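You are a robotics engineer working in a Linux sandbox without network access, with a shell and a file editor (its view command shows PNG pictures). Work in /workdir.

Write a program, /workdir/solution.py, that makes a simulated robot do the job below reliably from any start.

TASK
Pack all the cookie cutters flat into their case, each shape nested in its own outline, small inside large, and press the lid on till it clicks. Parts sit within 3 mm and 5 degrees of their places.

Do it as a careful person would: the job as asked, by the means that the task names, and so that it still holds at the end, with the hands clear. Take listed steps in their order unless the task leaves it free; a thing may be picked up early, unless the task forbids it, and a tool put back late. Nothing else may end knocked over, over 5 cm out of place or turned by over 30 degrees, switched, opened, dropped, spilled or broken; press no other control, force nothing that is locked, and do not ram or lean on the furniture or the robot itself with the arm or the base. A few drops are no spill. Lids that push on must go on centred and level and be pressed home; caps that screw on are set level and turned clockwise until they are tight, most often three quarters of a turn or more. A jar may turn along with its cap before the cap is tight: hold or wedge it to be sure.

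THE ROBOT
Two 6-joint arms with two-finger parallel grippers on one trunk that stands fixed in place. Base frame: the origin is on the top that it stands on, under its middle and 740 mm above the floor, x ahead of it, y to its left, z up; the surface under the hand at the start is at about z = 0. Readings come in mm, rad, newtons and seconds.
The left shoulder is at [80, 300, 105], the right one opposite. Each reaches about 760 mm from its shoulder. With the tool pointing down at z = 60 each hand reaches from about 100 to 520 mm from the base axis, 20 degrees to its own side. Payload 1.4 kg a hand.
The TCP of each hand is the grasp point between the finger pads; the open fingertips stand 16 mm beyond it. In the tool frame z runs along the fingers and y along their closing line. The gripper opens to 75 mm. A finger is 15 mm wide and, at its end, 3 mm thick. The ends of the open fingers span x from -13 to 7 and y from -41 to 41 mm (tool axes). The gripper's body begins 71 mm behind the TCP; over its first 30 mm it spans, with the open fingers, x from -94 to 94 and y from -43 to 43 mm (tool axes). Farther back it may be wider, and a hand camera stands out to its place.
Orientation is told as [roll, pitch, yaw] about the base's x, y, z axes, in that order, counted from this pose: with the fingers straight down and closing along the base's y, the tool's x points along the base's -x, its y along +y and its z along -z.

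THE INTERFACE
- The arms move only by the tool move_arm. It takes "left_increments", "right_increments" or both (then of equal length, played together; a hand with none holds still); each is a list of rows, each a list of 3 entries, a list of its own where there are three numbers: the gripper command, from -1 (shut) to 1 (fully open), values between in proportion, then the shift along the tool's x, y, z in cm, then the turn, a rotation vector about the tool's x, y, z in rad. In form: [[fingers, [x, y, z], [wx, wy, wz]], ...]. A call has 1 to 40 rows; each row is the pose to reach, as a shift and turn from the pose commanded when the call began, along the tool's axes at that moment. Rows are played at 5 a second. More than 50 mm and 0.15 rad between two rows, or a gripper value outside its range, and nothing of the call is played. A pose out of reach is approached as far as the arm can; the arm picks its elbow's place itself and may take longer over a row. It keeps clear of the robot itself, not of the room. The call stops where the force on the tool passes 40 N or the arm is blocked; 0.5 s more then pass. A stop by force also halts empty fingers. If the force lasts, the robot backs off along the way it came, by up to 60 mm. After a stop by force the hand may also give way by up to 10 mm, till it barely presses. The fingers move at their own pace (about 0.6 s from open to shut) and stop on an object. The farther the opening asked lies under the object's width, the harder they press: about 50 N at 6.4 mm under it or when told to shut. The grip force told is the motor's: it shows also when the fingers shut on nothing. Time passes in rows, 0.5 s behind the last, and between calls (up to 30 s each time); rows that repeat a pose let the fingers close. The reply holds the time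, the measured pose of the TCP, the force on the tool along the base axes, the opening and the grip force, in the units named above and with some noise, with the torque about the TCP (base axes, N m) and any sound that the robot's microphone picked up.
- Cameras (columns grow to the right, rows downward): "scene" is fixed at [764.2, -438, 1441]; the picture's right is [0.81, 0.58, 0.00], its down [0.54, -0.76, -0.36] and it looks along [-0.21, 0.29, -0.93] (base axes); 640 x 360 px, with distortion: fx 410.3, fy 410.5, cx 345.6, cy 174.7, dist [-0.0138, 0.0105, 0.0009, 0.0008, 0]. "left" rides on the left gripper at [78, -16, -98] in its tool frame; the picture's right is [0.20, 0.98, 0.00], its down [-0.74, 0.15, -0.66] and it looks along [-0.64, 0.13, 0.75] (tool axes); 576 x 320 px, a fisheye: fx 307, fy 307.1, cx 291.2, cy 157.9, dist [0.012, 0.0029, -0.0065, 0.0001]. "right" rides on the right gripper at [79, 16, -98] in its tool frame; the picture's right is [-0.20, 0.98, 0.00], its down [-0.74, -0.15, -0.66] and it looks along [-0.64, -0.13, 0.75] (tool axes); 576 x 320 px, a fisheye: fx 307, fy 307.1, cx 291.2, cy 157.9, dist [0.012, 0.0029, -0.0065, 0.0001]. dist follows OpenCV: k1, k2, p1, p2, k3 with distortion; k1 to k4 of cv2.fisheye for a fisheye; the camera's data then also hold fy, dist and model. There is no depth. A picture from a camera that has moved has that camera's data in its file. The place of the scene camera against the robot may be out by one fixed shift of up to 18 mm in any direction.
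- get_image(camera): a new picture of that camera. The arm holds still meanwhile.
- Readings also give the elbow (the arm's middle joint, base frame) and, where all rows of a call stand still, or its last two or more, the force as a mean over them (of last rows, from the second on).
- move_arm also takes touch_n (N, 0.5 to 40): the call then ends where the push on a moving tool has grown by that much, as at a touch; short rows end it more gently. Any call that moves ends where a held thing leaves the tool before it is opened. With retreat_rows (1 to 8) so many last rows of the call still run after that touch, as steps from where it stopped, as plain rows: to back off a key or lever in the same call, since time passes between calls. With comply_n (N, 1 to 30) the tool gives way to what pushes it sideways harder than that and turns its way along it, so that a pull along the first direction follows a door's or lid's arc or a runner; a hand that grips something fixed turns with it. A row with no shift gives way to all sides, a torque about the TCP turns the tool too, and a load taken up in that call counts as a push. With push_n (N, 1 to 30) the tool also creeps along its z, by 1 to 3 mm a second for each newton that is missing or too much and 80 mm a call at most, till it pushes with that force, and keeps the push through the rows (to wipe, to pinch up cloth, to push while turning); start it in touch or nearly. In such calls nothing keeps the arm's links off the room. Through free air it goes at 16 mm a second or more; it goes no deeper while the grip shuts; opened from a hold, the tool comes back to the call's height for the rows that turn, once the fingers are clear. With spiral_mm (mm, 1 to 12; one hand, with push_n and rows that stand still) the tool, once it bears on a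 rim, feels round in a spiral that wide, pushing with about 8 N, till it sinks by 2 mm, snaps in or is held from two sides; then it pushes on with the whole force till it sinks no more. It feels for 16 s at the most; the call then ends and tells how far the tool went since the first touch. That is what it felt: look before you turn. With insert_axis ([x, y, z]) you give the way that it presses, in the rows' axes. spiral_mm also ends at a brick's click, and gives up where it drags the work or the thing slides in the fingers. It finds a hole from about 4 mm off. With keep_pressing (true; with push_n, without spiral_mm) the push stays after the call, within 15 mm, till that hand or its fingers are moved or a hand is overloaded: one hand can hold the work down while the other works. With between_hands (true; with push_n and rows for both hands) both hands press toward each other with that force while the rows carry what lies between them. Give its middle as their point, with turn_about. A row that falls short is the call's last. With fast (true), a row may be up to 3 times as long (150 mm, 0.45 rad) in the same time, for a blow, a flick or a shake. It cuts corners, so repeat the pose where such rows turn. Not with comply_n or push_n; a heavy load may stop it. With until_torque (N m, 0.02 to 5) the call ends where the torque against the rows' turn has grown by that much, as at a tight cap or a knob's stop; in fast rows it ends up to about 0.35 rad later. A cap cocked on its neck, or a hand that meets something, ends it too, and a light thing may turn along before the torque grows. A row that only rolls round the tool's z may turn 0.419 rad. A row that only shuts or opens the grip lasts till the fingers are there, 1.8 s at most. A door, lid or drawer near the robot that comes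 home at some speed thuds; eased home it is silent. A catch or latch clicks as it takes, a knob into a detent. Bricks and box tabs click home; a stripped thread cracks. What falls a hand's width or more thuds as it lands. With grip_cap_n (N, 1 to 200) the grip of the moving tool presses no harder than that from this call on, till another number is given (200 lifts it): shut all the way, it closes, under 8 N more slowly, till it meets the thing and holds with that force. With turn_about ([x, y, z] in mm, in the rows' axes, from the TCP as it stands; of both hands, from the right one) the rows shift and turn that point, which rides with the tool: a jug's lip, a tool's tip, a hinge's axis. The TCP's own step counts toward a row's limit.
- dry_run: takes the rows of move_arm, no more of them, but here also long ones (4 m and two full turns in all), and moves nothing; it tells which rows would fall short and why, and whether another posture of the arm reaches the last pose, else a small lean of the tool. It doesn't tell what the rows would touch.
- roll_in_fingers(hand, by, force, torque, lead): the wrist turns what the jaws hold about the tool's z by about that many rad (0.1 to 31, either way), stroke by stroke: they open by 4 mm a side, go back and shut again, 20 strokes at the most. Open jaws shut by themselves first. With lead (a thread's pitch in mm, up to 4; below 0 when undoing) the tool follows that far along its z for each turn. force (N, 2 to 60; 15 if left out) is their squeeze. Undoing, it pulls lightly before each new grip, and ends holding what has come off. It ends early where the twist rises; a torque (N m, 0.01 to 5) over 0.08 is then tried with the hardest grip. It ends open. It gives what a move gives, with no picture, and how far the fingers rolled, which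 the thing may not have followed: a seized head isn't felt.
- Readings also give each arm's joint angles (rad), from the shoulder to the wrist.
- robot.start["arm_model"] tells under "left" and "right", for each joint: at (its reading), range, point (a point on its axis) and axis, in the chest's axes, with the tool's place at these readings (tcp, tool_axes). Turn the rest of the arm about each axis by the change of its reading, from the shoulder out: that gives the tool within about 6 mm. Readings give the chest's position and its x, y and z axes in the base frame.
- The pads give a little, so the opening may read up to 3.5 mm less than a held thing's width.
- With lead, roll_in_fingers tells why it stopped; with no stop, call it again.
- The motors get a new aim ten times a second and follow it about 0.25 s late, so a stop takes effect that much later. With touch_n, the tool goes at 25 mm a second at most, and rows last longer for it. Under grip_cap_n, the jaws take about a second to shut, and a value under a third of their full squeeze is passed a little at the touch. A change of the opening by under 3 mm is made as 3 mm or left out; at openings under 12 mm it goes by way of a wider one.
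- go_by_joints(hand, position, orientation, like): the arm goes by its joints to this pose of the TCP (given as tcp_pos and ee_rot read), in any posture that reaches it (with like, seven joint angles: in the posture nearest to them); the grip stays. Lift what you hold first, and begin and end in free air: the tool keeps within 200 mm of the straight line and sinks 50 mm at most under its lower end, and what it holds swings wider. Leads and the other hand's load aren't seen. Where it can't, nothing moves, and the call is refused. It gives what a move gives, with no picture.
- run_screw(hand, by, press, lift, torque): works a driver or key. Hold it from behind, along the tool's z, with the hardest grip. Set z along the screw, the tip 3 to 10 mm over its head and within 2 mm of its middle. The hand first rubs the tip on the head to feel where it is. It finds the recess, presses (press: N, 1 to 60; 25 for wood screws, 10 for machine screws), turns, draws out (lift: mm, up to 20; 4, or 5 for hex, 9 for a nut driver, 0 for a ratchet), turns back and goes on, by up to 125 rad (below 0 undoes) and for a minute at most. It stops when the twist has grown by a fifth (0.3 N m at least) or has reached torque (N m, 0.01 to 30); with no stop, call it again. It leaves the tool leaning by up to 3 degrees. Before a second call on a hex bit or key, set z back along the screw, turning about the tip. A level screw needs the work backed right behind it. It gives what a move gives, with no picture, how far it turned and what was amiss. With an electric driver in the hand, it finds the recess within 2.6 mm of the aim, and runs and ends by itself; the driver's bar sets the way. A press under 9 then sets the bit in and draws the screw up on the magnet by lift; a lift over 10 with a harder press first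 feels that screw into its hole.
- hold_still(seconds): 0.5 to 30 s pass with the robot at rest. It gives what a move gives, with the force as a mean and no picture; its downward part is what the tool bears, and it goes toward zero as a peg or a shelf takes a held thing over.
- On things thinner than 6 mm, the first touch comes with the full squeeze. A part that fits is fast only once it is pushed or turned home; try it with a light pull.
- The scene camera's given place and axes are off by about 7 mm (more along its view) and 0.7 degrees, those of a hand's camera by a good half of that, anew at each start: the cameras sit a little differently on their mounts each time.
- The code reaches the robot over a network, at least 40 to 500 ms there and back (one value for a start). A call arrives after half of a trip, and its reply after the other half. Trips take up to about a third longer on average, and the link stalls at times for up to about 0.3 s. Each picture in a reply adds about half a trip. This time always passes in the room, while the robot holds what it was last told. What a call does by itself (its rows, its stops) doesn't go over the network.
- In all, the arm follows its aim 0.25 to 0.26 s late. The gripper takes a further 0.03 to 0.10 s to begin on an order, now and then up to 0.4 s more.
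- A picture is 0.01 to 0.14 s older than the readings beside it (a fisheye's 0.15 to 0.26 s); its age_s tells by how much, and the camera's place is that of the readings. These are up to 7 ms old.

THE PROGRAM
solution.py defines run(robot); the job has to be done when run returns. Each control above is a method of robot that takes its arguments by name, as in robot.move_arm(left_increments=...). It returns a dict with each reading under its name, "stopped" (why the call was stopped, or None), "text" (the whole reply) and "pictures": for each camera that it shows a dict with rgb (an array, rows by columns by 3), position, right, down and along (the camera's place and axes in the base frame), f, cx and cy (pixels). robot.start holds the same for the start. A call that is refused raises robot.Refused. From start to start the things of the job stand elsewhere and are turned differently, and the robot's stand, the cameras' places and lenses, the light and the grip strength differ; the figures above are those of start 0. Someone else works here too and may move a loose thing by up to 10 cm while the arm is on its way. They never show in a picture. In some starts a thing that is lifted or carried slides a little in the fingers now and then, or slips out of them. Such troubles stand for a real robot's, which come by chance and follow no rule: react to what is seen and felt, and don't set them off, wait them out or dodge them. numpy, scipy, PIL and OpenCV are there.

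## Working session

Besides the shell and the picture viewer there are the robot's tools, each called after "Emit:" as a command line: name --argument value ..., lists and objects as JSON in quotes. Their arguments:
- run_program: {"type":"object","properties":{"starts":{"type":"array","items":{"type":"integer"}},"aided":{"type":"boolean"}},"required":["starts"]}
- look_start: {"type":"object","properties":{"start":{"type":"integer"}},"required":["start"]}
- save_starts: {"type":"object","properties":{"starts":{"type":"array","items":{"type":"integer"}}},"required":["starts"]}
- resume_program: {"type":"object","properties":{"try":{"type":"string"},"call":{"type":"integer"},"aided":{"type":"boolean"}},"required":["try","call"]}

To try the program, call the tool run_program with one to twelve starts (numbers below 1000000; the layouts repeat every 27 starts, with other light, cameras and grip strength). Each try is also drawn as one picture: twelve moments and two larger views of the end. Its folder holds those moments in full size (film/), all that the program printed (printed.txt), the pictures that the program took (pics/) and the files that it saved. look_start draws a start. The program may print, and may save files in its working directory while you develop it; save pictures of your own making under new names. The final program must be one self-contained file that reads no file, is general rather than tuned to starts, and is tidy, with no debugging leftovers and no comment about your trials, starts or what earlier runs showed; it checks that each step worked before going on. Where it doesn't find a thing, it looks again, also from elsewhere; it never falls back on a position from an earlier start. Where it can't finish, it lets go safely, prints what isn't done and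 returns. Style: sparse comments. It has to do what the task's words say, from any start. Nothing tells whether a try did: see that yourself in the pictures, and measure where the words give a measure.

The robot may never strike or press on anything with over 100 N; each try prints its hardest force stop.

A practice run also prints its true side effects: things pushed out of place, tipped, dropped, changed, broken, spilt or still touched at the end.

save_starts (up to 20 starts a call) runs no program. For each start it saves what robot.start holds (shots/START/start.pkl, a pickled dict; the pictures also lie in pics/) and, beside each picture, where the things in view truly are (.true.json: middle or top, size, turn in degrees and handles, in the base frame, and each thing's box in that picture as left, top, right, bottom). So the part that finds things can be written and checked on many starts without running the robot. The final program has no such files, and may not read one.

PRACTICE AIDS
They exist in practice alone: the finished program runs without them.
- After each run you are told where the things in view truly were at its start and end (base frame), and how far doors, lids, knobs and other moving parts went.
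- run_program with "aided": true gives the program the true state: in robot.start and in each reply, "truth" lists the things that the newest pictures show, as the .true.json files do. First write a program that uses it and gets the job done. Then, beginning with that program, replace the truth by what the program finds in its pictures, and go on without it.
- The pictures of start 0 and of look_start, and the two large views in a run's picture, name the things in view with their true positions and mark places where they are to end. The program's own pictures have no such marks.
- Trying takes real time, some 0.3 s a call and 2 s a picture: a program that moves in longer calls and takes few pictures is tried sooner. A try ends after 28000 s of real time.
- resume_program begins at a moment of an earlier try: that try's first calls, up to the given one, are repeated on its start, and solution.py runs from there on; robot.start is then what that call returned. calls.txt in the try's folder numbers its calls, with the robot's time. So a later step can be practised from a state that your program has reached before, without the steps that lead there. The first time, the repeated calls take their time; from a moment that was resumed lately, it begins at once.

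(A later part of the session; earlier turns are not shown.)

Emit:
run_program --starts '[60,69,105,102,111,108,120,134,110,116,119,125]' --aided true

```text
start 60: the program ran to its end; ended at 2558 s after 1591 calls; force stops 0; side effects: none; picture: runs/042_start60/film.png
truly, at the start (base frame, mm): large star cutter middle [73.0, -132.0, 11.0], turned 39.0 degrees; medium star cutter middle [333.0, -105.0, 11.0], turned -92.0 degrees; small star cutter middle [485.0, 115.0, 11.0], turned -56.0 degrees; large heart cutter middle [614.0, -233.0, 11.0], turned -57.0 degrees; medium heart cutter middle [257.0, 14.0, 11.0], turned 72.0 degrees; small heart cutter middle [517.0, -244.0, 11.0], turned 140.0 degrees; large round cutter middle [803.0, -160.0, 11.0], turned 114.0 degrees; medium round cutter middle [422.0, -275.0, 11.0], turned 130.0 degrees; small round cutter middle [741.0, -325.0, 11.0], turned 137.0 degrees; tiny round cutter middle [257.0, -59.0, 11.0], turned -163.0 degrees; large square cutter middle [489.0, 215.0, 11.0], turned 108.0 degrees; medium square cutter middle [334.0, -383.0, 11.0], turned -94.0 degrees; small square cutter middle [255.0, 188.0, 11.0], turned 112.0 degrees; cutter case lid middle [793.0, 60.0, 21.0], turned 30.0 degrees; cookie cutter case middle [500.0, -80.0, 18.0], turned 0.0 degrees
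truly, at the end (base frame, mm): large star cutter middle [467.0, -36.0, 19.0], turned 150.0 degrees; medium star cutter middle [468.0, -35.0, 19.0], turned 150.0 degrees; small star cutter middle [468.0, -32.0, 19.0], turned 78.0 degrees; large heart cutter middle [557.0, -25.0, 19.0], turned 5.0 degrees; medium heart cutter middle [557.0, -26.0, 19.0], turned 4.0 degrees; small heart cutter middle [557.0, -25.0, 19.0], turned 5.0 degrees; large round cutter middle [478.0, -121.0, 19.0], turned 167.0 degrees; medium round cutter middle [478.0, -122.0, 19.0], turned -94.0 degrees; small round cutter middle [477.0, -122.0, 19.0], turned -152.0 degrees; tiny round cutter middle [476.0, -122.0, 19.0], turned 23.0 degrees; large square cutter middle [565.0, -114.0, 19.0], turned 95.0 degrees; medium square cutter middle [566.0, -114.0, 19.0], turned -176.0 degrees; small square cutter middle [566.0, -113.0, 19.0], turned 5.0 degrees; cutter case lid middle [511.0, -329.0, 21.0], turned 1.0 degrees; cookie cutter case middle [518.0, -73.0, 18.0], turned 5.0 degrees
Trying again: the lid did not settle on the case.
Trying again: the lid did not settle on the case.
Trying again: the lid did not settle on the case.
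Trying again: the lid did not click.
Trying again: the lid did not click.
Trying again: the lid did not click.
Trying again: the arm was stopped.
The lid has slipped out of the fingers.
Trying again: the lid did not click.
Trying again: the lid did not click.
Trying again: the lid did not click.
Trying again: the lid did not settle on the case.
Not done, as the lid did not click. Not packed: none. The lid is not on.
calls 1591 real 4874

start 69: the program ran to its end; ended at 1095 s after 732 calls; force stops 0; side effects: none; picture: runs/042_start69/film.png
truly, at the start (base frame, mm): large star cutter middle [547.0, -532.0, 11.0], turned 31.0 degrees; medium star cutter middle [315.0, -512.0, 11.0], turned 141.0 degrees; small star cutter middle [333.0, -126.0, 11.0], turned -75.0 degrees; large heart cutter middle [109.0, -92.0, 11.0], turned -140.0 degrees; medium heart cutter middle [647.0, -440.0, 11.0], turned -88.0 degrees; small heart cutter middle [130.0, -206.0, 11.0], turned 59.0 degrees; large round cutter middle [101.0, 117.0, 11.0], turned -3.0 degrees; medium round cutter middle [395.0, -390.0, 11.0], turned -76.0 degrees; small round cutter middle [206.0, -487.0, 11.0], turned -4.0 degrees; tiny round cutter middle [534.0, -390.0, 11.0], turned -166.0 degrees; large square cutter middle [224.0, -76.0, 11.0], turned -24.0 degrees; medium square cutter middle [395.0, -181.0, 11.0], turned -111.0 degrees; small square cutter middle [382.0, -550.0, 11.0], turned -7.0 degrees; cutter case lid middle [-120.0, -189.0, 21.0], turned -111.0 degrees; cookie cutter case middle [269.0, -297.0, 18.0], turned 135.0 degrees
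truly, at the end (base frame, mm): cutter case lid middle [269.0, -297.0, 48.0], turned 135.0 degrees; cookie cutter case middle [269.0, -297.0, 18.0], turned 135.0 degrees
Trying again: the tiny round cutter is not where it was.
Trying again: the arm was stopped.
The cutters are packed and the lid has clicked shut.
calls 732 real 1504

start 105: the program ran to its end; ended at 1752 s after 1544 calls; force stops 0; side effects: none; picture: runs/042_start105/film.png
truly, at the start (base frame, mm): large star cutter middle [621.0, -307.0, 11.0], turned -180.0 degrees; medium star cutter middle [135.0, -499.0, 11.0], turned 20.0 degrees; small star cutter middle [235.0, -124.0, 11.0], turned 144.0 degrees; large heart cutter middle [426.0, -193.0, 11.0], turned -104.0 degrees; medium heart cutter middle [525.0, -469.0, 11.0], turned 101.0 degrees; small heart cutter middle [344.0, 29.0, 11.0], turned -8.0 degrees; large round cutter middle [152.0, -48.0, 11.0], turned -153.0 degrees; medium round cutter middle [449.0, -357.0, 11.0], turned -75.0 degrees; small round cutter middle [33.0, -461.0, 11.0], turned -99.0 degrees; tiny round cutter middle [443.0, -564.0, 11.0], turned -22.0 degrees; large square cutter middle [332.0, -78.0, 11.0], turned -125.0 degrees; medium square cutter middle [419.0, -650.0, 11.0], turned 94.0 degrees; small square cutter middle [428.0, -482.0, 11.0], turned -41.0 degrees; cutter case lid middle [-115.0, -159.0, 21.0], turned 165.0 degrees; cookie cutter case middle [269.0, -297.0, 18.0], turned 135.0 degrees
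truly, at the end (base frame, mm): large star cutter middle [621.0, -307.0, 11.0], turned -180.0 degrees; medium star cutter middle [272.0, -361.0, 19.0], turned -81.0 degrees; small star cutter middle [268.0, -360.0, 19.0], turned 63.0 degrees; large heart cutter middle [386.0, -480.0, 11.0], turned 90.0 degrees; medium heart cutter middle [193.0, -293.0, 33.0], turned 142.0 degrees; small heart cutter middle [207.0, -298.0, 19.0], turned 137.0 degrees; large round cutter middle [332.0, -297.0, 19.0], turned 145.0 degrees; medium round cutter middle [333.0, -297.0, 19.0], turned -89.0 degrees; small round cutter middle [334.0, -297.0, 19.0], turned 56.0 degrees; tiny round cutter middle [333.0, -297.0, 19.0], turned 163.0 degrees; large square cutter middle [270.0, -233.0, 19.0], turned -135.0 degrees; medium square cutter middle [269.0, -232.0, 19.0], turned -135.0 degrees; small square cutter middle [270.0, -233.0, 19.0], turned -45.0 degrees; cutter case lid middle [-115.0, -159.0, 21.0], turned 165.0 degrees
Trying again: the tiny round cutter is not on its seat.
Trying again: the medium heart cutter does not show in its pocket.
Trying again: the medium heart cutter does not show in its pocket.
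Trying again: the medium heart cutter does not show in its pocket.
Trying again: a medium cutter was not found.
Trying again: there is no clear way to the medium heart cutter.
Trying again: the arm was stopped.
Trying again: the arm could not be folded.
Trying again: the arm could not be folded.
Trying again: the arm could not be folded.
Trying again: the arm could not be folded.
Trying again: the arm could not be folded.
Trying again: the arm could not be folded.
Trying again: the arm could not be folded.
Trying again: the arm could not be folded.
Not done, as the arm could not be folded. Not packed: large star, large heart, medium heart. The lid is not on.
calls 1544 real 2550

start 102: the program ran to its end; ended at 1158 s after 1049 calls; force stops 0; side effects: none; picture: runs/042_start102/film.png
truly, at the start (base frame, mm): large star cutter middle [298.0, 212.0, 11.0], turned -75.0 degrees; medium star cutter middle [420.0, 6.0, 11.0], turned -90.0 degrees; small star cutter middle [473.0, -436.0, 11.0], turned 91.0 degrees; large heart cutter middle [423.0, -524.0, 11.0], turned -107.0 degrees; medium heart cutter middle [318.0, 23.0, 11.0], turned -150.0 degrees; small heart cutter middle [778.0, -365.0, 11.0], turned 75.0 degrees; large round cutter middle [708.0, -479.0, 11.0], turned -151.0 degrees; medium round cutter middle [272.0, -316.0, 11.0], turned 56.0 degrees; small round cutter middle [792.0, -263.0, 11.0], turned -28.0 degrees; tiny round cutter middle [60.0, -114.0, 11.0], turned 62.0 degrees; large square cutter middle [625.0, -396.0, 11.0], turned -24.0 degrees; medium square cutter middle [209.0, 106.0, 11.0], turned 25.0 degrees; small square cutter middle [281.0, -89.0, 11.0], turned -92.0 degrees; cutter case lid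 middle [700.0, -99.0, 21.0], turned -119.0 degrees; cookie cutter case middle [438.0, -198.0, 18.0], turned -45.0 degrees
truly, at the end (base frame, mm): large star cutter middle [438.0, -138.0, 19.0], turned 172.0 degrees; medium star cutter middle [441.0, -135.0, 19.0], turned -116.0 degrees; small star cutter middle [441.0, -132.0, 19.0], turned -45.0 degrees; large heart cutter middle [501.0, -199.0, 19.0], turned -44.0 degrees; medium heart cutter middle [502.0, -197.0, 19.0], turned -45.0 degrees; small heart cutter middle [504.0, -197.0, 19.0], turned -45.0 degrees; large round cutter middle [305.0, -8.0, 11.0], turned -149.0 degrees; medium round cutter middle [304.0, -8.0, 11.0], turned 13.0 degrees; small round cutter middle [370.0, -191.0, 19.0], turned -69.0 degrees; tiny round cutter middle [370.0, -190.0, 19.0], turned 32.0 degrees; large square cutter middle [439.0, -262.0, 19.0], turned -45.0 degrees; medium square cutter middle [440.0, -262.0, 19.0], turned -45.0 degrees; small square cutter middle [440.0, -262.0, 19.0], turned -135.0 degrees; cutter case lid middle [700.0, -99.0, 21.0], turned -119.0 degrees; cookie cutter case middle [438.0, -198.0, 18.0], turned -45.0 degrees
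Trying again: the fingers did not get down beside the large square cutter.
Trying again: the fingers did not get down beside the large square cutter.
Trying again: the fingers did not get down beside the large square cutter.
Trying again: the fingers did not get down beside the large square cutter.
Trying again: the fingers did not get down beside the large square cutter.
Trying again: the large round cutter is not on its seat.
Trying again: the medium round cutter does not show in its pocket.
Trying again: the medium round cutter does not show in its pocket.
Trying again: the medium round cutter does not show in its pocket.
Trying again: the fingers missed the medium round cutter.
Trying again: the fingers missed the medium round cutter.
Trying again: the fingers missed the medium round cutter.
Trying again: the fingers missed the medium round cutter.
Trying again: the fingers missed the medium round cutter.
Trying again: the fingers missed the medium round cutter.
Trying again: the fingers missed the medium round cutter.
Trying again: the fingers missed the medium round cutter.
Trying again: the medium round cutter is not where it was.
Not done, as the fingers missed the medium round cutter. Not packed: large round, medium round. The lid is not on.
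calls 1049 real 1734

start 111: the program ran to its end; ended at 1023 s after 910 calls; force stops 0; side effects: none; picture: runs/042_start111/film.png
truly, at the start (base frame, mm): large star cutter middle [362.0, 130.0, 11.0], turned 155.0 degrees; medium star cutter middle [127.0, -39.0, 11.0], turned -95.0 degrees; small star cutter middle [327.0, -364.0, 11.0], turned 94.0 degrees; large heart cutter middle [425.0, -616.0, 11.0], turned -151.0 degrees; medium heart cutter middle [245.0, -151.0, 11.0], turned -132.0 degrees; small heart cutter middle [498.0, -462.0, 11.0], turned -113.0 degrees; large round cutter middle [788.0, -521.0, 11.0], turned 0.0 degrees; medium round cutter middle [206.0, -248.0, 11.0], turned -38.0 degrees; small round cutter middle [753.0, -373.0, 11.0], turned -32.0 degrees; tiny round cutter middle [228.0, -63.0, 11.0], turned -61.0 degrees; large square cutter middle [278.0, -294.0, 11.0], turned 119.0 degrees; medium square cutter middle [425.0, 10.0, 11.0], turned -146.0 degrees; small square cutter middle [485.0, -52.0, 11.0], turned -9.0 degrees; cutter case lid middle [807.0, -121.0, 21.0], turned 89.0 degrees; cookie cutter case middle [438.0, -198.0, 18.0], turned -45.0 degrees
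truly, at the end (base frame, mm): large star cutter middle [436.0, -131.0, 19.0], turned 26.0 degrees; small round cutter middle [375.0, -198.0, 19.0], turned -70.0 degrees; medium square cutter middle [439.0, -262.0, 19.0], turned -135.0 degrees; small square cutter middle [441.0, -262.0, 19.0], turned -45.0 degrees; cutter case lid middle [438.0, -198.0, 48.0], turned 45.0 degrees; cookie cutter case middle [438.0, -198.0, 18.0], turned -45.0 degrees
Trying again: the small round cutter does not show in its pocket.
Trying again: the small square cutter is not on its seat.
Trying again: the small square cutter is not on its seat.
Trying again: the lid is not where it was.
The cutters are packed and the lid has clicked shut.
calls 910 real 1515

start 108: the program ran to its end; ended at 1224 s after 861 calls; force stops 0; side effects: none; picture: runs/042_start108/film.png
truly, at the start (base frame, mm): large star cutter middle [208.0, 167.0, 11.0], turned 174.0 degrees; medium star cutter middle [325.0, -356.0, 11.0], turned -27.0 degrees; small star cutter middle [585.0, -144.0, 11.0], turned -52.0 degrees; large heart cutter middle [501.0, -429.0, 11.0], turned -73.0 degrees; medium heart cutter middle [331.0, -25.0, 11.0], turned 37.0 degrees; small heart cutter middle [649.0, -197.0, 11.0], turned -175.0 degrees; large round cutter middle [610.0, -498.0, 11.0], turned -43.0 degrees; medium round cutter middle [231.0, -176.0, 11.0], turned -63.0 degrees; small round cutter middle [622.0, -373.0, 11.0], turned -83.0 degrees; tiny round cutter middle [184.0, -65.0, 11.0], turned -57.0 degrees; large square cutter middle [708.0, -286.0, 11.0], turned -104.0 degrees; medium square cutter middle [106.0, -161.0, 11.0], turned -46.0 degrees; small square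 cutter middle [299.0, -119.0, 11.0], turned 46.0 degrees; cutter case lid middle [805.0, -118.0, 21.0], turned 120.0 degrees; cookie cutter case middle [438.0, -198.0, 18.0], turned -45.0 degrees
truly, at the end (base frame, mm): small star cutter middle [441.0, -134.0, 19.0], turned -116.0 degrees; medium heart cutter middle [503.0, -198.0, 19.0], turned -45.0 degrees; small heart cutter middle [504.0, -198.0, 19.0], turned -45.0 degrees; large square cutter middle [439.0, -262.0, 19.0], turned 135.0 degrees; cutter case lid middle [438.0, -198.0, 48.0], turned 45.0 degrees; cookie cutter case middle [438.0, -198.0, 18.0], turned -45.0 degrees
Trying again: the small heart cutter is not where it was.
Trying again: the arm was stopped.
The cutters are packed and the lid has clicked shut.
calls 861 real 1750

start 120: the program ran to its end; ended at 900 s after 759 calls; force stops 0; side effects: none; picture: runs/042_start120/film.png
truly, at the start (base frame, mm): large star cutter middle [79.0, 87.0, 11.0], turned 55.0 degrees; medium star cutter middle [258.0, -111.0, 11.0], turned 136.0 degrees; small star cutter middle [325.0, -291.0, 11.0], turned 30.0 degrees; large heart cutter middle [557.0, -379.0, 11.0], turned -95.0 degrees; medium heart cutter middle [358.0, 10.0, 11.0], turned 119.0 degrees; small heart cutter middle [255.0, -262.0, 11.0], turned 175.0 degrees; large round cutter middle [660.0, -302.0, 11.0], turned 62.0 degrees; medium round cutter middle [388.0, 137.0, 11.0], turned 54.0 degrees; small round cutter middle [276.0, -344.0, 11.0], turned -43.0 degrees; tiny round cutter middle [252.0, 64.0, 11.0], turned -25.0 degrees; large square cutter middle [554.0, -38.0, 11.0], turned 83.0 degrees; medium square cutter middle [148.0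, -106.0, 11.0], turned 109.0 degrees; small square cutter middle [481.0, 102.0, 11.0], turned -112.0 degrees; cutter case lid middle [798.0, -156.0, 21.0], turned 43.0 degrees; cookie cutter case middle [438.0, -198.0, 18.0], turned -45.0 degrees
truly, at the end (base frame, mm): medium heart cutter middle [503.0, -197.0, 19.0], turned -45.0 degrees; large round cutter middle [376.0, -197.0, 19.0], turned 64.0 degrees; medium round cutter middle [375.0, -197.0, 19.0], turned -115.0 degrees; tiny round cutter middle [376.0, -197.0, 19.0], turned -74.0 degrees; large square cutter middle [439.0, -261.0, 19.0], turned 46.0 degrees; small square cutter middle [439.0, -262.0, 19.0], turned 135.0 degrees; cutter case lid middle [438.0, -198.0, 48.0], turned 45.0 degrees; cookie cutter case middle [438.0, -198.0, 18.0], turned -45.0 degrees
The cutters are packed and the lid has clicked shut.
calls 759 real 1401

start 134: the program ran to its end; ended at 895 s after 731 calls; force stops 0; side effects: none; picture: runs/042_start134/film.png
truly, at the start (base frame, mm): large star cutter middle [348.0, 142.0, 11.0], turned 92.0 degrees; medium star cutter middle [158.0, 75.0, 11.0], turned 21.0 degrees; small star cutter middle [270.0, 58.0, 11.0], turned -72.0 degrees; large heart cutter middle [250.0, -274.0, 11.0], turned -102.0 degrees; medium heart cutter middle [426.0, 33.0, 11.0], turned -79.0 degrees; small heart cutter middle [444.0, -326.0, 11.0], turned -53.0 degrees; large round cutter middle [556.0, -519.0, 11.0], turned 99.0 degrees; medium round cutter middle [192.0, -182.0, 11.0], turned 169.0 degrees; small round cutter middle [546.0, -220.0, 11.0], turned -104.0 degrees; tiny round cutter middle [304.0, 250.0, 11.0], turned -39.0 degrees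; large square cutter middle [472.0, -454.0, 11.0], turned -85.0 degrees; medium square cutter middle [181.0, -72.0, 11.0], turned -140.0 degrees; small square cutter middle [143.0, 189.0, 11.0], turned 92.0 degrees; cutter case lid middle [809.0, -181.0, 21.0], turned 135.0 degrees; cookie cutter case middle [368.0, -127.0, 18.0], turned -45.0 degrees
truly, at the end (base frame, mm): large star cutter middle [366.0, -62.0, 19.0], turned 27.0 degrees; small star cutter middle [370.0, -64.0, 19.0], turned -117.0 degrees; medium heart cutter middle [432.0, -127.0, 19.0], turned -45.0 degrees; small round cutter middle [305.0, -126.0, 19.0], turned -146.0 degrees; tiny round cutter middle [305.0, -127.0, 19.0], turned -108.0 degrees; cutter case lid middle [368.0, -127.0, 48.0], turned 135.0 degrees; cookie cutter case middle [368.0, -127.0, 18.0], turned -45.0 degrees
Trying again: the tiny round cutter does not show in the fingers.
The cutters are packed and the lid has clicked shut.
calls 731 real 1323

start 110: the program ran to its end; ended at 965 s after 783 calls; force stops 0; side effects: none; picture: runs/042_start110/film.png
truly, at the start (base frame, mm): large star cutter middle [250.0, 119.0, 11.0], turned -176.0 degrees; medium star cutter middle [527.0, 11.0, 11.0], turned -171.0 degrees; small star cutter middle [562.0, -84.0, 11.0], turned -107.0 degrees; large heart cutter middle [358.0, -500.0, 11.0], turned -63.0 degrees; medium heart cutter middle [327.0, 0.0, 11.0], turned -99.0 degrees; small heart cutter middle [349.0, -369.0, 11.0], turned 28.0 degrees; large round cutter middle [699.0, -522.0, 11.0], turned 41.0 degrees; medium round cutter middle [218.0, -321.0, 11.0], turned 50.0 degrees; small round cutter middle [497.0, -611.0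, 11.0], turned -85.0 degrees; tiny round cutter middle [243.0, -214.0, 11.0], turned 21.0 degrees; large square cutter middle [526.0, -408.0, 11.0], turned 173.0 degrees; medium square cutter middle [208.0, -66.0, 11.0], turned -147.0 degrees; small square cutter middle [434.0, 27.0, 11.0], turned -71.0 degrees; cutter case lid middle [742.0, -263.0, 21.0], turned 69.0 degrees; cookie cutter case middle [438.0, -198.0, 18.0], turned -45.0 degrees
truly, at the end (base frame, mm): large star cutter middle [435.0, -134.0, 19.0], turned 99.0 degrees; medium star cutter middle [438.0, -131.0, 19.0], turned 27.0 degrees; small star cutter middle [441.0, -134.0, 19.0], turned -117.0 degrees; medium heart cutter middle [504.0, -198.0, 19.0], turned -45.0 degrees; small square cutter middle [439.0, -261.0, 19.0], turned -45.0 degrees; cutter case lid middle [438.0, -198.0, 48.0], turned 45.0 degrees; cookie cutter case middle [438.0, -198.0, 18.0], turned -45.0 degrees
Trying again: the fingers did not get down beside the medium star cutter.
The cutters are packed and the lid has clicked shut.
calls 783 real 1442

start 116: the program ran to its end; ended at 926 s after 840 calls; force stops 0; side effects: none; picture: runs/042_start116/film.png
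truly, at the start (base frame, mm): large star cutter middle [347.0, -1.0, 11.0], turned 52.0 degrees; medium star cutter middle [262.0, -32.0, 11.0], turned 135.0 degrees; small star cutter middle [286.0, 76.0, 11.0], turned -178.0 degrees; large heart cutter middle [297.0, -387.0, 11.0], turned 46.0 degrees; medium heart cutter middle [174.0, 128.0, 11.0], turned 104.0 degrees; small heart cutter middle [453.0, -341.0, 11.0], turned -124.0 degrees; large round cutter middle [628.0, -424.0, 11.0], turned 51.0 degrees; medium round cutter middle [182.0, -357.0, 11.0], turned 153.0 degrees; small round cutter middle [755.0, -249.0, 11.0], turned 61.0 degrees; tiny round cutter middle [175.0, -92.0, 11.0], turned 44.0 degrees; large square cutter middle [551.0, -383.0, 11.0], turned -62.0 degrees; medium square cutter middle [150.0, -161.0, 11.0], turned 102.0 degrees; small square cutter middle [228.0, 38.0, 11.0], turned -168.0 degrees; cutter case lid middle [681.0, -60.0, 21.0], turned -38.0 degrees; cookie cutter case middle [368.0, -198.0, 18.0], turned -45.0 degrees
truly, at the end (base frame, mm): large star cutter middle [366.0, -132.0, 19.0], turned 27.0 degrees; small star cutter middle [367.0, -134.0, 19.0], turned 100.0 degrees; small round cutter middle [305.0, -197.0, 19.0], turned 20.0 degrees; cutter case lid middle [368.0, -198.0, 48.0], turned -135.0 degrees
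Trying again: the large heart cutter is not on its seat.
Trying again: the fingers missed the lid.
The cutters are packed and the lid has clicked shut.
calls 840 real 1493

start 119: the program ran to its end; ended at 995 s after 766 calls; force stops 0; side effects: none; picture: runs/042_start119/film.png
truly, at the start (base frame, mm): large star cutter middle [286.0, -135.0, 11.0], turned 78.0 degrees; medium star cutter middle [464.0, -5.0, 11.0], turned 52.0 degrees; small star cutter middle [333.0, -317.0, 11.0], turned -15.0 degrees; large heart cutter middle [438.0, -568.0, 11.0], turned 149.0 degrees; medium heart cutter middle [305.0, -10.0, 11.0], turned 41.0 degrees; small heart cutter middle [535.0, -356.0, 11.0], turned -33.0 degrees; large round cutter middle [375.0, -432.0, 11.0], turned -51.0 degrees; medium round cutter middle [183.0, 113.0, 11.0], turned -87.0 degrees; small round cutter middle [602.0, -572.0, 11.0], turned 81.0 degrees; tiny round cutter middle [142.0, -172.0, 11.0], turned 82.0 degrees; large square cutter middle [762.0, -436.0, 11.0], turned 13.0 degrees; medium square cutter middle [171.0, -239.0, 11.0], turned -49.0 degrees; small square cutter middle [198.0, -73.0, 11.0], turned -29.0 degrees; cutter case lid middle [781.0, -172.0, 21.0], turned -168.0 degrees; cookie cutter case middle [438.0, -198.0, 18.0], turned -45.0 degrees
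truly, at the end (base frame, mm): medium star cutter middle [438.0, -132.0, 19.0], turned 27.0 degrees; medium heart cutter middle [503.0, -198.0, 19.0], turned -45.0 degrees; large square cutter middle [439.0, -263.0, 19.0], turned -135.0 degrees; cutter case lid middle [439.0, -198.0, 48.0], turned 135.0 degrees; cookie cutter case middle [439.0, -198.0, 18.0], turned -45.0 degrees
Trying again: the large heart cutter does not go in.
The cutters are packed and the lid has clicked shut.
calls 766 real 1478

start 125: the program ran to its end; ended at 880 s after 763 calls; force stops 0; side effects: none; picture: runs/042_start125/film.png
truly, at the start (base frame, mm): large star cutter middle [414.0, 100.0, 11.0], turned 69.0 degrees; medium star cutter middle [283.0, -34.0, 11.0], turned -116.0 degrees; small star cutter middle [462.0, 26.0, 11.0], turned 117.0 degrees; large heart cutter middle [331.0, -354.0, 11.0], turned -33.0 degrees; medium heart cutter middle [363.0, 4.0, 11.0], turned -97.0 degrees; small heart cutter middle [642.0, -58.0, 11.0], turned -97.0 degrees; large round cutter middle [536.0, -340.0, 11.0], turned -67.0 degrees; medium round cutter middle [267.0, 84.0, 11.0], turned -62.0 degrees; small round cutter middle [801.0, -358.0, 11.0], turned 130.0 degrees; tiny round cutter middle [138.0, -160.0, 11.0], turned -28.0 degrees; large square cutter middle [388.0, -461.0, 11.0], turned -158.0 degrees; medium square cutter middle [95.0, -34.0, 11.0], turned -3.0 degrees; small square cutter middle [270.0, -171.0, 11.0], turned 171.0 degrees; cutter case lid middle [702.0, -578.0, 21.0], turned 35.0 degrees; cookie cutter case middle [438.0, -198.0, 18.0], turned -45.0 degrees
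truly, at the end (base frame, mm): large star cutter middle [440.0, -132.0, 19.0], turned -44.0 degrees; small star cutter middle [441.0, -135.0, 19.0], turned -116.0 degrees; medium heart cutter middle [502.0, -198.0, 19.0], turned -45.0 degrees; small heart cutter middle [504.0, -197.0, 19.0], turned -45.0 degrees; medium round cutter middle [374.0, -198.0, 19.0], turned -94.0 degrees; small round cutter middle [376.0, -198.0, 19.0], turned 100.0 degrees; cutter case lid middle [438.0, -198.0, 48.0], turned 45.0 degrees; cookie cutter case middle [438.0, -198.0, 18.0], turned -45.0 degrees
The cutters are packed and the lid has clicked shut.
calls 763 real 1276
```

```bash
cd /workdir && cat dev/lg.sh; python3 dev/score.py runs/042_* 2>&1 | tail -40
```

```text
#!/bin/bash
for r in "$@"; do echo == $r; grep -v '^nudge\|^follow\|^#\|^case\|^held\|^steady\|^again\|^survey\|^at grasp\|^tips\|^  nest\|^line up\|^passed\|^spot\|^  inner\|^tip \|^dry' /workdir/runs/$r/log.txt | sed 's/  */ /g; s/^STOP.*stops so far/STOP/; s/^STOP.*as the arm can:/STOP/' | cut -c1-${W:-150}; done
Traceback (most recent call last):
  File "/workdir/dev/score.py", line 15, in <module>
    st,L=pickle.load(open(f'/workdir/runs/{run}/log.pkl','rb')); o={}; case=None
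                     ~~~~^^^^^^^^^^^^^^^^^^^^^^^^^^^^^^^^^^^^^
FileNotFoundError: [Errno 2] No such file or directory: '/workdir/runs/runs/042_start102/log.pkl'
```

```bash
cd /workdir && grep -n -E "^(lid|seat|press|TROUBLE|STOP|dragged|aside|pick lid|take lid|END|case|held)" runs/042_start60/log.txt | awk -F: '$1>0' | sed -n '/pick lid/,$p' | head -120 | cut -c1-200
```

```text
1590:pick lid [809.8  60.9  -1. ] cost 4.26 q [ -322.3  1199.2   988.6  -310.8  -235.4 -1618.3] tilt 1.32 26
1595:lid 0.97 94 [ -1.    0.1   0.1 -12.1   2.    0. ]
1600:lid 0.87 94 [ 0.2  0.5 -0.4 -3.9  2.9  0.6]
1613:take lid 15 16.60 [ 2.2 -2.5 -1.4]
1615:dragged [508.9 239.8] 15.80 -6.94
1623:case 0.82 205 [-14.1  -4.6   3.8  -1.4  -4.8   7.2]
1628:case 0.73 178 [-0.2  0.6  0.  -1.  -0.2 -2.9]
1633:case 0.73 233 [-0.5 -0.3  0.2 -2.1 -0.2 -5.3]
1647:lid 0.99 150 [ 8.1 -6.8 -1.7  1.9 -3.9 11.7]
1648:pick lid [504.5 235.9  -0.3] cost 2.90 q [  967.7   861.4  1613.7  -640.5    62.2 -1509.4] tilt 1.28 26
1653:lid 0.85 111 [ 4.5  4.2 -1.5 14.4 -5.   0.8]
1658:lid 0.57 58 [-2.8 -4.8  4.2 -1.3 27.4 -6.5]
1671:take lid 15 17.30 [ 7.3  1.5 -4.3]
1673:dragged [188.1 150.7] 15.80 0.97
1680:lid 0.99 142 [   9.5    2.    -0.8    3.2  -10.1 -118.2]
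1681:pick lid [190.2 158.7  -0.2] cost 1.09 q [1206.4  914.2  826.3 1379.7  -25.1 1455.8] tilt 0.00 60
1686:lid 0.98 134 [-1.9  0.6 -1.2  3.5 -5.7  1.8]
1691:lid 0.90 120 [-0.2 -0.2 -0.4  2.  -6.   1.2]
1697:take lid 32.40 31.30 [-0.1 -0.1 -0.2]
1700:held 0.88 122 [  0.1   0.    0.7  -0.6  -1.8 -51.3]
1703:held 0.86 118 [-0.   0.2  0.1  1.1  1.2  0.2]
1704:case 0.72 115 [ -3.4   0.4   0.6   1.3 -11.4  15.3]
1708:held 0.80 111 [ -0.7   0.5  -4.5 -37.1  -0.7 -55.9]
1714:seat [  41.2   17.3   25.4   98.  -250.7   -8. ]
1719:seat [  13.     8.6   -4.3   49.2 -111.3    1. ]
1721:seat [  43.4   20.4   -2.5   44.9 -150.5   13. ]
1723:seat [  44.4   18.5   -2.3   41.7 -152.9    8.9]
1725:seat [  29.7    8.8    1.5   36.3 -125.    -1.6]
1726:press 5 [  29.6    7.7   -0.8   28.9 -118.5   -1.8] [0.8, 0.2, 4.3] 
1727:press 5 [  29.6    8.    -0.8   30.  -118.    -3.4] [-1.4, 0.2, 4.8] 
1728:press 5 [  29.4    7.5   -1.    27.7 -117.2    0.9] [-2.7, 0.1, 3.0] 
1729:press 5 [  29.5    7.5   -1.    27.7 -117.1   -0.5] [-5.3, -1.5, 1.6] 
1730:TROUBLE the lid did not settle on the case
1732:held 0.90 124 [ -2.4  -0.9   1.1 -24.7  59.1 -23.7]
1738:held 0.86 118 [ 0.   0.   0.  -0.1  0.  -2.5]
1739:case 0.89 108 [ 17.5   4.7  -2.2 -12.   -2.4  49.6]
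1742:held 0.81 112 [-1.9  4.4  1.8 35.3 15.9  5. ]
1748:seat [  9.8   2.6  -1.2  19.9 -25.9 -19.3]
1753:seat [  5.7   5.3   0.7  16.9 -29.2 -18.6]
1755:seat [ 13.5   7.7   0.7 -17.4 -79.1   3.5]
1757:seat [  24.5   10.8    1.3   19.5 -105.2   22.5]
1759:seat [ 24.   10.1   0.6  28.7 -97.   13.7]
1760:press 5 [ 23.7   9.2   0.3  25.  -97.4  13.5] [4.3, 1.9, 7.8] 
1761:press 5 [ 23.7   9.2   0.6  25.1 -97.6  11.6] [4.0, 1.6, 8.2] 
1762:press 5 [ 22.5   8.7   0.   23.9 -95.2  15.4] [-4.6, -0.5, 2.2] 
1763:press 5 [ 23.    8.9   0.3  24.1 -95.4  13.4] [-1.6, -1.6, 5.9] 
1764:TROUBLE the lid did not settle on the case
1766:held 0.89 127 [ 0.9 -0.7 -1.5 61.7 11.1 -0.2]
1772:held 0.79 111 [-0.  -0.1  0.1 -1.  -1.6  1.7]
1773:case 0.76 139 [ 2.5  1.3  0.8  7.  -6.  29. ]
1777:case 0.90 207 [ 2.8  2.   1.7  9.2  3.  11.6]
1780:held 0.82 118 [-1.2  2.4  0.  61.9 29.8  5. ]
1786:seat [  -0.3    3.    -7.4 -130.2  -47.6    2.9]
1791:seat [  -4.1    0.6   -4.4 -133.2  -39.1    2.8]
1793:seat [ -6.5  10.2  -5.  -44.  -58.8 -10.3]
1795:seat [ -6.   10.   -5.1 -48.5 -42.3  -9.9]
1797:seat [ -6.7  10.3  -5.6 -53.9 -34.2 -10.9]
1798:press 5 [ -6.6   9.2  -5.8 -55.8 -33.6  -9.3] [-5.1, -3.2, 5.6] 
1799:press 5 [ -6.6   8.9  -5.6 -57.4 -33.7 -11.8] [3.9, 0.4, 9.8] 
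1800:press 5 [ -7.    9.6  -6.  -56.7 -33.1  -7.5] [-3.3, -3.3, 5.4] 
1801:press 5 [ -6.9   9.4  -5.8 -57.2 -33.5  -9.5] [0.6, -1.6, 7.4] 
1802:TROUBLE the lid did not settle on the case
1804:held 0.85 123 [ 0.1  0.9  0.7 27.6 -3.6  4.2]
1809:aside [ 229.5 -130.1] 1 0.00 0.00
1812:held 0.86 124 [ 0.   0.2  0.  -1.   0.1 -0. ]
1820:lid 0.97 136 [-0.6 -0.4 -2.7  4.5  7.8  1.6]
1821:pick lid [ 231.  -129.    -0.2] cost 0.20 q [ 790.3   98.4 2071.1  953.8  -22.5   27.5] tilt 0.00 60
1826:lid 0.93 127 [ 0.   0.5  0.   4.3 -1.9 -0.2]
1831:lid 0.83 111 [-0.3  0.9  0.   4.2  0.6 -1.3]
1838:take lid 32.40 31.00 [0.4 0.5 0.3]
1841:held 0.84 117 [-0.7 -0.   0.1  1.4 -0.8 -7.6]
1845:case 0.72 78 [ 2.8 -2.   4.1 -0.6 -8.9  0.2]
1848:held 0.83 115 [-0.   0.  -0.1 -1.  -0.5  1.2]
1849:case 0.79 177 [-0.5  0.5 -0.   2.   4.2  2.5]
1852:held 0.79 112 [ -3.   -1.5   0.5 -39.8  81.4   5.8]
1858:seat [  -6.8   -1.9   -1.9   57.4 -149.4    1.7]
1863:seat [  -4.3   -0.6   -2.1   53.3 -138.    -1. ]
1865:seat [-24.   -5.4  -4.4  64.3 -29.3   3.9]
1867:seat [-14.8  -0.1  -6.   66.1 -65.4   0.8]
1869:seat [-14.6  -0.3  -6.2  60.9 -66.   -0.2]
1870:press 5 [-14.2  -0.5  -6.6  59.  -65.    1.6] [-6.8, -4.0, 6.9] 
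1871:press 5 [-13.9  -0.2  -6.6  60.9 -68.8  -1.8] [3.8, 1.2, 10.3] 
1872:press 5 [-13.9  -0.5  -6.7  59.8 -68.6   3.4] [3.6, 2.1, 9.5] 
1873:press 5 [-14.   -0.5  -6.6  60.  -68.9   1.5] [4.5, 1.3, 10.2] 
1874:press 14 [-13.8  -0.3  -7.7  60.6 -68.6   0.3] [1.4, 1.1, 15.0] 
1875:press 20 [-14.   -0.5  -9.1  58.8 -65.7   1.5] [-0.1, -0.2, 18.2] 
1876:press 26 [-15.4  -1.4 -11.7  54.7 -58.9   0.8] [-2.6, -0.6, 23.3] 
1877:press 32 [-16.2  -1.8 -17.1  50.1 -48.    1. ] [-1.0, -0.4, 27.8] 
1878:STOP : [285.0, -194.1, 237.0] right joints allow a turn about the tool's z of: [1.92, -2.269] chest position: [-0.2, 0.2, 104.8] chest axes: [[1.0, 0.0001, 0.0], [-0.0001, 1.0, 0.0], [0.0, 0.0, 1
1879:press 38 [-14.4  -0.4  -7.2  61.1 -69.   -0.1] [-7.2, -3.2, -1.0] 
1880:STOP : [283.9, -194.9, 239.1] right joints allow a turn about the tool's z of: [1.92, -2.269] chest position: [-0.2, 0.2, 104.8] chest axes: [[1.0, 0.0, 0.0001], [0.0, 1.0, 0.0], [-0.0001, 0.0, 1
1881:press 46 [-14.2  -0.3  -6.1  62.2 -72.2  -1.9] [-2.7, -0.3, 2.2] 
1882:STOP : [285.0, -194.0, 235.9] right joints allow a turn about the tool's z of: [1.92, -2.269] chest position: [-0.2, 0.2, 104.8] chest axes: [[1.0, 0.0, 0.0001], [0.0, 1.0, 0.0], [-0.0001, 0.0, 1
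1883:press 56 [-13.8  -0.2  -5.9  62.  -71.7  -1.9] [2.4, 1.5, 4.8] 
1884:TROUBLE the lid did not click
1886:held 0.81 116 [ -1.5  -0.9   1.1 -20.6  34.1  29.3]
1894:case 0.84 111 [ 1.1 -0.9  2.  11.6 -4.2 -5.5]
1898:case 0.82 178 [-0.8  1.9 -3.  -0.5  2.   6.4]
1901:held 0.81 116 [-0.1  0.2  0.1  7.2  3.9  4. ]
1907:seat [ -12.    -4.9   -8.6   47.  -135.8   -2.9]
1912:seat [  -6.6   -0.8   -8.6   55.3 -144.4   -3.4]
1914:seat [-17.4  -1.5  -7.    3.1 -36.2  -1.4]
1916:seat [-18.   -1.7  -7.3   3.6 -37.8  -1.3]
1918:seat [-15.4  -0.3  -7.6  11.3 -44.   -0.2]
1919:press 5 [-14.6  -0.3  -8.    9.5 -43.6  -1.9] [0.3, 2.1, 7.2] 
1920:press 5 [-14.9  -0.2  -9.2   9.2 -40.7  -6.9] [2.4, 3.2, 9.2] 
1921:press 5 [-15.2  -0.4  -9.3   9.  -41.3  -4. ] [-7.3, -0.8, 3.4] 
1922:press 5 [-15.1  -0.4  -9.3   9.7 -42.9  -4. ] [-0.1, 2.4, 8.0] 
1923:press 14 [-15.3  -1.1 -11.    6.3 -43.   -6.1] [2.4, 1.4, 14.1] 
1924:press 20 [-15.3  -1.1 -12.2   4.3 -38.2  -5.7] [-5.3, -2.8, 16.7] 
1925:press 26 [-16.7  -2.  -14.7   0.9 -33.5  -6.2] [-0.5, 1.3, 24.4] 
1926:press 32 [-17.5  -2.4 -20.4  -4.7 -20.8  -6.2] [-6.0, -3.4, 26.0] 
1927:press 38 [-14.6  -0.6  -9.6   6.9 -43.4  -6.9] [2.1, 2.2, 10.5] 
1928:press 46 [ -9.1   0.6 -11.1   5.6 -58.4  -4.6] [0.0, 0.1, 16.8] 
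1929:press 56 [ -1.3   0.4 -15.3  -1.6 -80.6 -12.3] [-1.3, -0.8, 22.7] 
1930:TROUBLE the lid did not click
1932:held 0.89 131 [-2.9 -0.3  2.6 -1.2 57.8 25.4]
1940:case 0.82 111 [-0.8  0.8  0.9  0.5  2.7  1.7]
1943:held 0.80 117 [-0.3  0.1  0.2 -0.1  1.9 -0.5]
1944:case 0.80 112 [ 0.9  1.4 -2.3  1.3 -6.3  4.8]
```

```bash
cd /workdir && sed -n '1700,1726p;1740,1760p;1778,1798p;1850,1870p' runs/042_start60/log.txt | cut -c1-230; python3 dev/score.py $(ls runs | grep ^042_) 2>&1 | tail -30 | cut -c1-220
```

```text
held 0.88 122 [  0.1   0.    0.7  -0.6  -1.8 -51.3]
follow [-6.1  4.1  8.4 -6.9  4.8 -1.7] [-1 -1  1 -1  0  1]
#1056 right
held 0.86 118 [-0.   0.2  0.1  1.1  1.2  0.2]
case 0.72 115 [ -3.4   0.4   0.6   1.3 -11.4  15.3]
follow [   3.3  -12.1   -0.3 -247.4    5.    -5.6] [-1  1 -1  1  1 -1]
#1061 right
steady 0.15 0.80
held 0.80 111 [ -0.7   0.5  -4.5 -37.1  -0.7 -55.9]
follow [   5.8  -14.3   11.6 -214.9  -22.    -1.9] [-1  1  1  1 -1 -1]
nudge [-2.1 -1.6  0.  40.   4.2  0. ] [ -2.2 -13.6  -0.    1.8   2.7   0.5] [ 7.  31.3  0.  11.3 10.4  0. ]
nudge [ 0.  -1.4  0.  40.   6.5  1.2] [  1.5  -6.  -15.1   0.5  11.8   6.3] [ 0.  25.3  0.  16.3 12.7 22.2]
nudge [ 0.  -1.7  0.  40.   2.9  0. ] [ 1.1  1.7 -2.3  0.9  6.2  0.1] [ 0.  21.8  0.  21.3  6.7  0. ]
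nudge [ 0.  -1.5  0.  40.   1.4  0. ] [  0.4  -3.3 -15.3  -2.5   2.3  -0.1] [ 0.  24.4  0.  26.3  1.8  0. ]
seat [  41.2   17.3   25.4   98.  -250.7   -8. ]
nudge [-5.  -2.5  0.  40.  -1.5 -1.9] [ -2.9 -21.1  88.6  11.3   0.4  -2.9] [ 6.9 23.   0.  31.3 11.5 18.5]
nudge [-2.5  0.   0.  40.   0.  -1.7] [-1.   3.3 32.9  5.5 -0.8 -1.6] [ 9.   0.   0.  36.3  0.  17.4]
nudge [-3.8 -3.8  0.  40.  -1.7 -2.3] [ -1.6 -19.3  44.8  -6.5  -5.4  -2.4] [10.5 17.   0.  41.3 14.3 17.5]
nudge [-4.3 -6.1  0.  40.   0.  -2.1] [ -2.5 -16.5  32.4  -6.5  -0.9  -3.1] [12.6 11.   0.  46.3  0.  17.5]
seat [  13.     8.6   -4.3   49.2 -111.3    1. ]
follow [   4.6   -2.2   17.5 -227.2  -14.    -9.8] [-1  1 -1  1  1 -1]
seat [  43.4   20.4   -2.5   44.9 -150.5   13. ]
follow [   7.5   -7.    22.8 -201.7    2.    -2.7] [-1  1 -1  1  0  1]
seat [  44.4   18.5   -2.3   41.7 -152.9    8.9]
follow [   1.6  -23.1   12.2 -119.6    9.3    2.5] [-1 -1  1  1 -1  0]
seat [  29.7    8.8    1.5   36.3 -125.    -1.6]
press 5 [  29.6    7.7   -0.8   28.9 -118.5   -1.8] [0.8, 0.2, 4.3] 
follow [  -3.1   -0.5   33.5 -111.     6.9    2.1] [ 1  1 -1  1  1 -1]
#1096 right
held 0.81 112 [-1.9  4.4  1.8 35.3 15.9  5. ]
follow [ -5.4   9.5  -7.6 -25.1  -2.4  14.9] [ 1 -1  1  1  1  1]
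nudge [  0.    4.1   0.   26.3  -8.1 -19.4] [ -2.2 -17.4  49.7 -36.8  -4.5  -0.5] [ 0.  22.3  0.  51.3  8.8 16.4]
nudge [  0.   -3.9   0.   32.2  -3.8 -19. ] [-1.  -1.6  3.9 -1.6 -0.3 -1.6] [ 0.   5.   0.  56.3 13.8 21.4]
nudge [  0.   -4.3   0.   31.4  -3.5 -17.4] [-0.7 -5.8 11.2 -7.5 -1.6 -0.1] [ 0.   6.8  0.  60.  18.8 26.4]
nudge [  0.   -4.4   0.   31.8  -1.9 -17.3] [-1.9  0.1 -1.4 -1.1 -0.1 -0.1] [ 0.   5.7  0.  60.  21.6 31.4]
seat [  9.8   2.6  -1.2  19.9 -25.9 -19.3]
nudge [ -7.   -3.8   0.   24.2   7.3 -25.4] [-2.7 -4.3  8.4 -5.7  1.8 -1.6] [14.3  9.   0.  60.   0.5 36.4]
nudge [  0.   -4.4   0.   24.8  14.2 -20.2] [ 0.8 -1.2  2.6 -1.1  0.   0.1] [ 0.   8.6  0.  60.   5.5 41.4]
nudge [  0.   -4.6   0.   24.2  14.2 -20.4] [-1.1  0.2 -9.4  8.3  0.3 -2.4] [ 0.  11.   0.  60.  10.5 46.4]
nudge [  0.    0.    0.   22.   13.3 -18.3] [ 1.1  4.  -6.   2.   1.3 -0.3] [ 0.   0.   0.  60.  15.5 51.4]
seat [  5.7   5.3   0.7  16.9 -29.2 -18.6]
follow [  8.1  18.2 -28.  -32.9 -11.3   4.7] [-1  1 -1  1  1 -1]
seat [ 13.5   7.7   0.7 -17.4 -79.1   3.5]
follow [  6.4   9.  -22.9 -79.  -14.5 -15.6] [-1  1 -1  1 -1 -1]
seat [  24.5   10.8    1.3   19.5 -105.2   22.5]
follow [  8.6  -4.7 -17.1 -79.8   1.7  -5.3] [-1  1  1  1 -1  1]
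seat [ 24.   10.1   0.6  28.7 -97.   13.7]
press 5 [ 23.7   9.2   0.3  25.  -97.4  13.5] [4.3, 1.9, 7.8] 
follow [   3.8  -17.8   18.8 -140.4   10.6    7.7] [ 1  1 -1  1 -1  1]
#1132 right
held 0.82 118 [-1.2  2.4  0.  61.9 29.8  5. ]
follow [  6.2 -17.4   4.8 -54.1  20.  -11.1] [-1  1 -1  1 -1 -1]
nudge [ -4.5  -6.2   0.  -40.  -13.   12.4] [ -5.    2.5 -12.  -34.6 -14.3  17.6] [18.6 14.6  0.  14.2 24.3 17.1]
nudge [  0.   -4.5   0.  -18.4  -2.    2.6] [  3.4 -29.3  61.1 -41.6   4.1   1.9] [ 0.  19.6  0.  19.2 22.3 11.9]
nudge [  0.   -5.8   0.  -11.7  -6.1   0. ] [ 0.1 -6.1 -0.2 -7.1  0.2 -0.2] [ 0.  13.6  0.  13.2 27.3  0. ]
nudge [ 0.   0.   0.  -4.4 -6.2  0. ] [ -1.1 -14.6  54.1 -45.4 -10.9  -2.2] [ 0.   0.   0.  18.2 32.3  0. ]
seat [  -0.3    3.    -7.4 -130.2  -47.6    2.9]
nudge [ 11.9 -12.6   0.   17.2   0.   13.3] [  4.2 -13.5  16.5  -3.3   1.5   2.5] [10.1 13.3  0.  60.   0.  12.7]
nudge [ 8.3 -7.7  0.  10.6  0.  11.3] [ 6.1 -2.8  1.7  2.1 12.1  3.3] [15.1 12.7  0.  60.   0.  17.7]
nudge [  0.   -5.6   0.    7.6 -16.9   6.6] [-0.9 -0.  -0.1 -0.1 -1.8 -0.4] [ 0.  16.3  0.  60.  26.3 22.7]
nudge [  0.   -5.5   0.    7.7 -15.1   7. ] [-3.4  0.6  0.3 -2.1 -1.3  0.2] [ 0.  20.5  0.  60.  31.3 27.7]
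seat [  -4.1    0.6   -4.4 -133.2  -39.1    2.8]
follow [ -6.3 -22.2   9.1 -74.1  15.6   3.9] [ 1  1 -1  1 -1  1]
seat [ -6.5  10.2  -5.  -44.  -58.8 -10.3]
follow [ -9.2  -4.2 -33.3 -35.4   5.4   0.8] [ 1  1 -1  1  1  1]
seat [ -6.   10.   -5.1 -48.5 -42.3  -9.9]
follow [-14.  -41.6  31.  -52.1 -12.7  -1.1] [1 1 1 1 1 1]
seat [ -6.7  10.3  -5.6 -53.9 -34.2 -10.9]
press 5 [ -6.6   9.2  -5.8 -55.8 -33.6  -9.3] [-5.1, -3.2, 5.6] 
follow [   5.3  -35.1   37.1 -169.2   10.1    6.8] [ 1  1 -1  1 -1  1]
#1194 right
held 0.79 112 [ -3.   -1.5   0.5 -39.8  81.4   5.8]
follow [  9.2 -15.1  -8.2 -73.7  18.7   3.1] [-1  1 -1  1 -1  1]
nudge [ -7.7  -7.4   0.  -40.  -14.1   3.6] [-10.3 -17.4  24.3 -39.2 -17.1  10.6] [18.1 27.8  0.   7.9 36.3 20.7]
nudge [  0.   -4.4   0.  -27.1  -2.7  -4.9] [  1.6 -34.1  67.  -43.5  -2.4 -10.8] [ 0.  21.8  0.   9.  31.9 44.4]
nudge [  0.   -4.1   0.  -22.5   0.    6.1] [  0.2  -6.1  -6.3 -10.7   2.3   4.1] [ 0.  15.8  0.   3.   0.  14.7]
nudge [ 0.   5.4  0.  -8.5 -2.6  0. ] [-1.4  5.6 -0.6 -3.  -5.3 -0.4] [ 0.  21.3  0.   8.  32.4  0. ]
seat [  -6.8   -1.9   -1.9   57.4 -149.4    1.7]
nudge [15.   0.   0.   3.7  0.  12.5] [ 16.5  17.7 -35.7  30.8  -0.4  10.5] [17.3  0.   0.  48.   0.  16.6]
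nudge [ 0.   0.   0.  -6.1  3.7  3. ] [ 0.4  7.4 -3.7 -2.8  8.9  0.1] [ 0.   0.   0.  13.  20.5 18.7]
nudge [ 0.  -5.5  0.  -1.3 -4.4  2.9] [  0.7  -3.1 -19.1   5.    0.3   0.1] [ 0.  14.2  0.  17.4 28.4 21.5]
nudge [ 0.   7.1  0.   4.5 -3.2  3.1] [  0.6  54.2 -92.5  52.7  -5.5   4.2] [ 0.  21.1  0.  42.  33.4 24.3]
seat [  -4.3   -0.6   -2.1   53.3 -138.    -1. ]
follow [  1.6 -37.6  25.  -62.6   4.7  -0.8] [ 1 -1  1  1  0  0]
seat [-24.   -5.4  -4.4  64.3 -29.3   3.9]
follow [ -1.2 -37.4  24.3 -84.3 -10.5   0.7] [ 1  1 -1  1  1  1]
seat [-14.8  -0.1  -6.   66.1 -65.4   0.8]
follow [ -7.  -33.    4.9 -56.  -33.1  -2.4] [ 1  1 -1  1  1  1]
seat [-14.6  -0.3  -6.2  60.9 -66.   -0.2]
press 5 [-14.2  -0.5  -6.6  59.  -65.    1.6] [-6.8, -4.0, 6.9] 
042_start102 lahe 1.1; mehe 0.6; smhe 1.4; laro 202.3 z11.0 t0; mero 202.6 z11.0 t0; smro 8.2; tiro 9.1; lasq 1.1; mesq 2.0; smsq 2.0; last 0.7; mest 0.9; smst 2.0
042_start105 lahe 257.1 -45d z11.0 t0; mehe 12.8 7d z33.0 t34; smhe 2.5 2d; laro 0.6; mero 0.4; smro 1.4; tiro 0.4; lasq 1.1; mesq 1.4; smsq 1.1; last 356.5 -27d z11.0 t0; mest 0.9; smst 0.7
042_start108 lahe 0.4; mehe 1.0; smhe 1.7; laro 1.2; mero 1.9; smro 1.6; tiro 1.9; lasq 1.1; mesq 3.0; smsq 2.0; last 1.7; mest 2.3; smst 1.8
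042_start110 lahe 0.4; mehe 2.0; smhe 2.4; laro 0.4; mero 0.4; smro 0.6; tiro 1.2; lasq 0.6; mesq 1.2; smsq 1.2; last 0.8; mest 1.6; smst 1.8
042_start111 lahe 0.6; mehe 1.0; smhe 1.4; laro 0.4; mero 0.4; smro 0.6; tiro 1.9; lasq 0.4; mesq 1.1; smsq 3.0; last 0.9; mest 0.9; smst 1.3
042_start116 lahe 1.1; mehe 1.0; smhe 2.4; laro 1.4; mero 1.4; smro 1.2; tiro 1.2; lasq 0.4; mesq 1.2; smsq 1.2; last 0.7; mest 1.2; smst 1.1
042_start119 lahe 1.9; mehe 0.5; smhe 0.6; laro 1.4; mero 2.4; smro 0.4; tiro 1.2; lasq 1.4; mesq 2.0; smsq 1.1; last 0.9; mest 0.2; smst 0.4
042_start120 lahe 0.4; mehe 1.1; smhe 1.8; laro 1.9; mero 1.2; smro 1.2; tiro 1.9; lasq 1.2; mesq 1.2; smsq 1.1; last 0.9; mest 0.5; smst 1.3
042_start125 lahe 0.6; mehe 0.5; smhe 1.4; laro 0.4; mero 0.4; smro 1.6; tiro 0.6; lasq 1.1; mesq 2.0; smsq 1.1; last 0.2; mest 1.6; smst 1.3
042_start134 lahe 1.1; mehe 0.5; smhe 1.4; laro 1.1; mero 0.4; smro 1.2; tiro 0.6; lasq 0.4; mesq 1.1; smsq 1.2; last 1.5; mest 0.5; smst 0.4
042_start60 lahe 2.0; mehe 3.0; smhe 2.7; laro 1.2; mero 0.9; smro 0.3; tiro 1.1; lasq 1.8; mesq 0.8; smsq 1.2; last 1.5; mest 0.8; smst 0.7
042_start69 lahe 1.7; mehe 1.0; smhe 0.6; laro 1.2; mero 1.1; smro 1.1; tiro 0.6; lasq 1.4; mesq 0.4; smsq 1.1; last 0.1; mest 0.5; smst 1.0
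```

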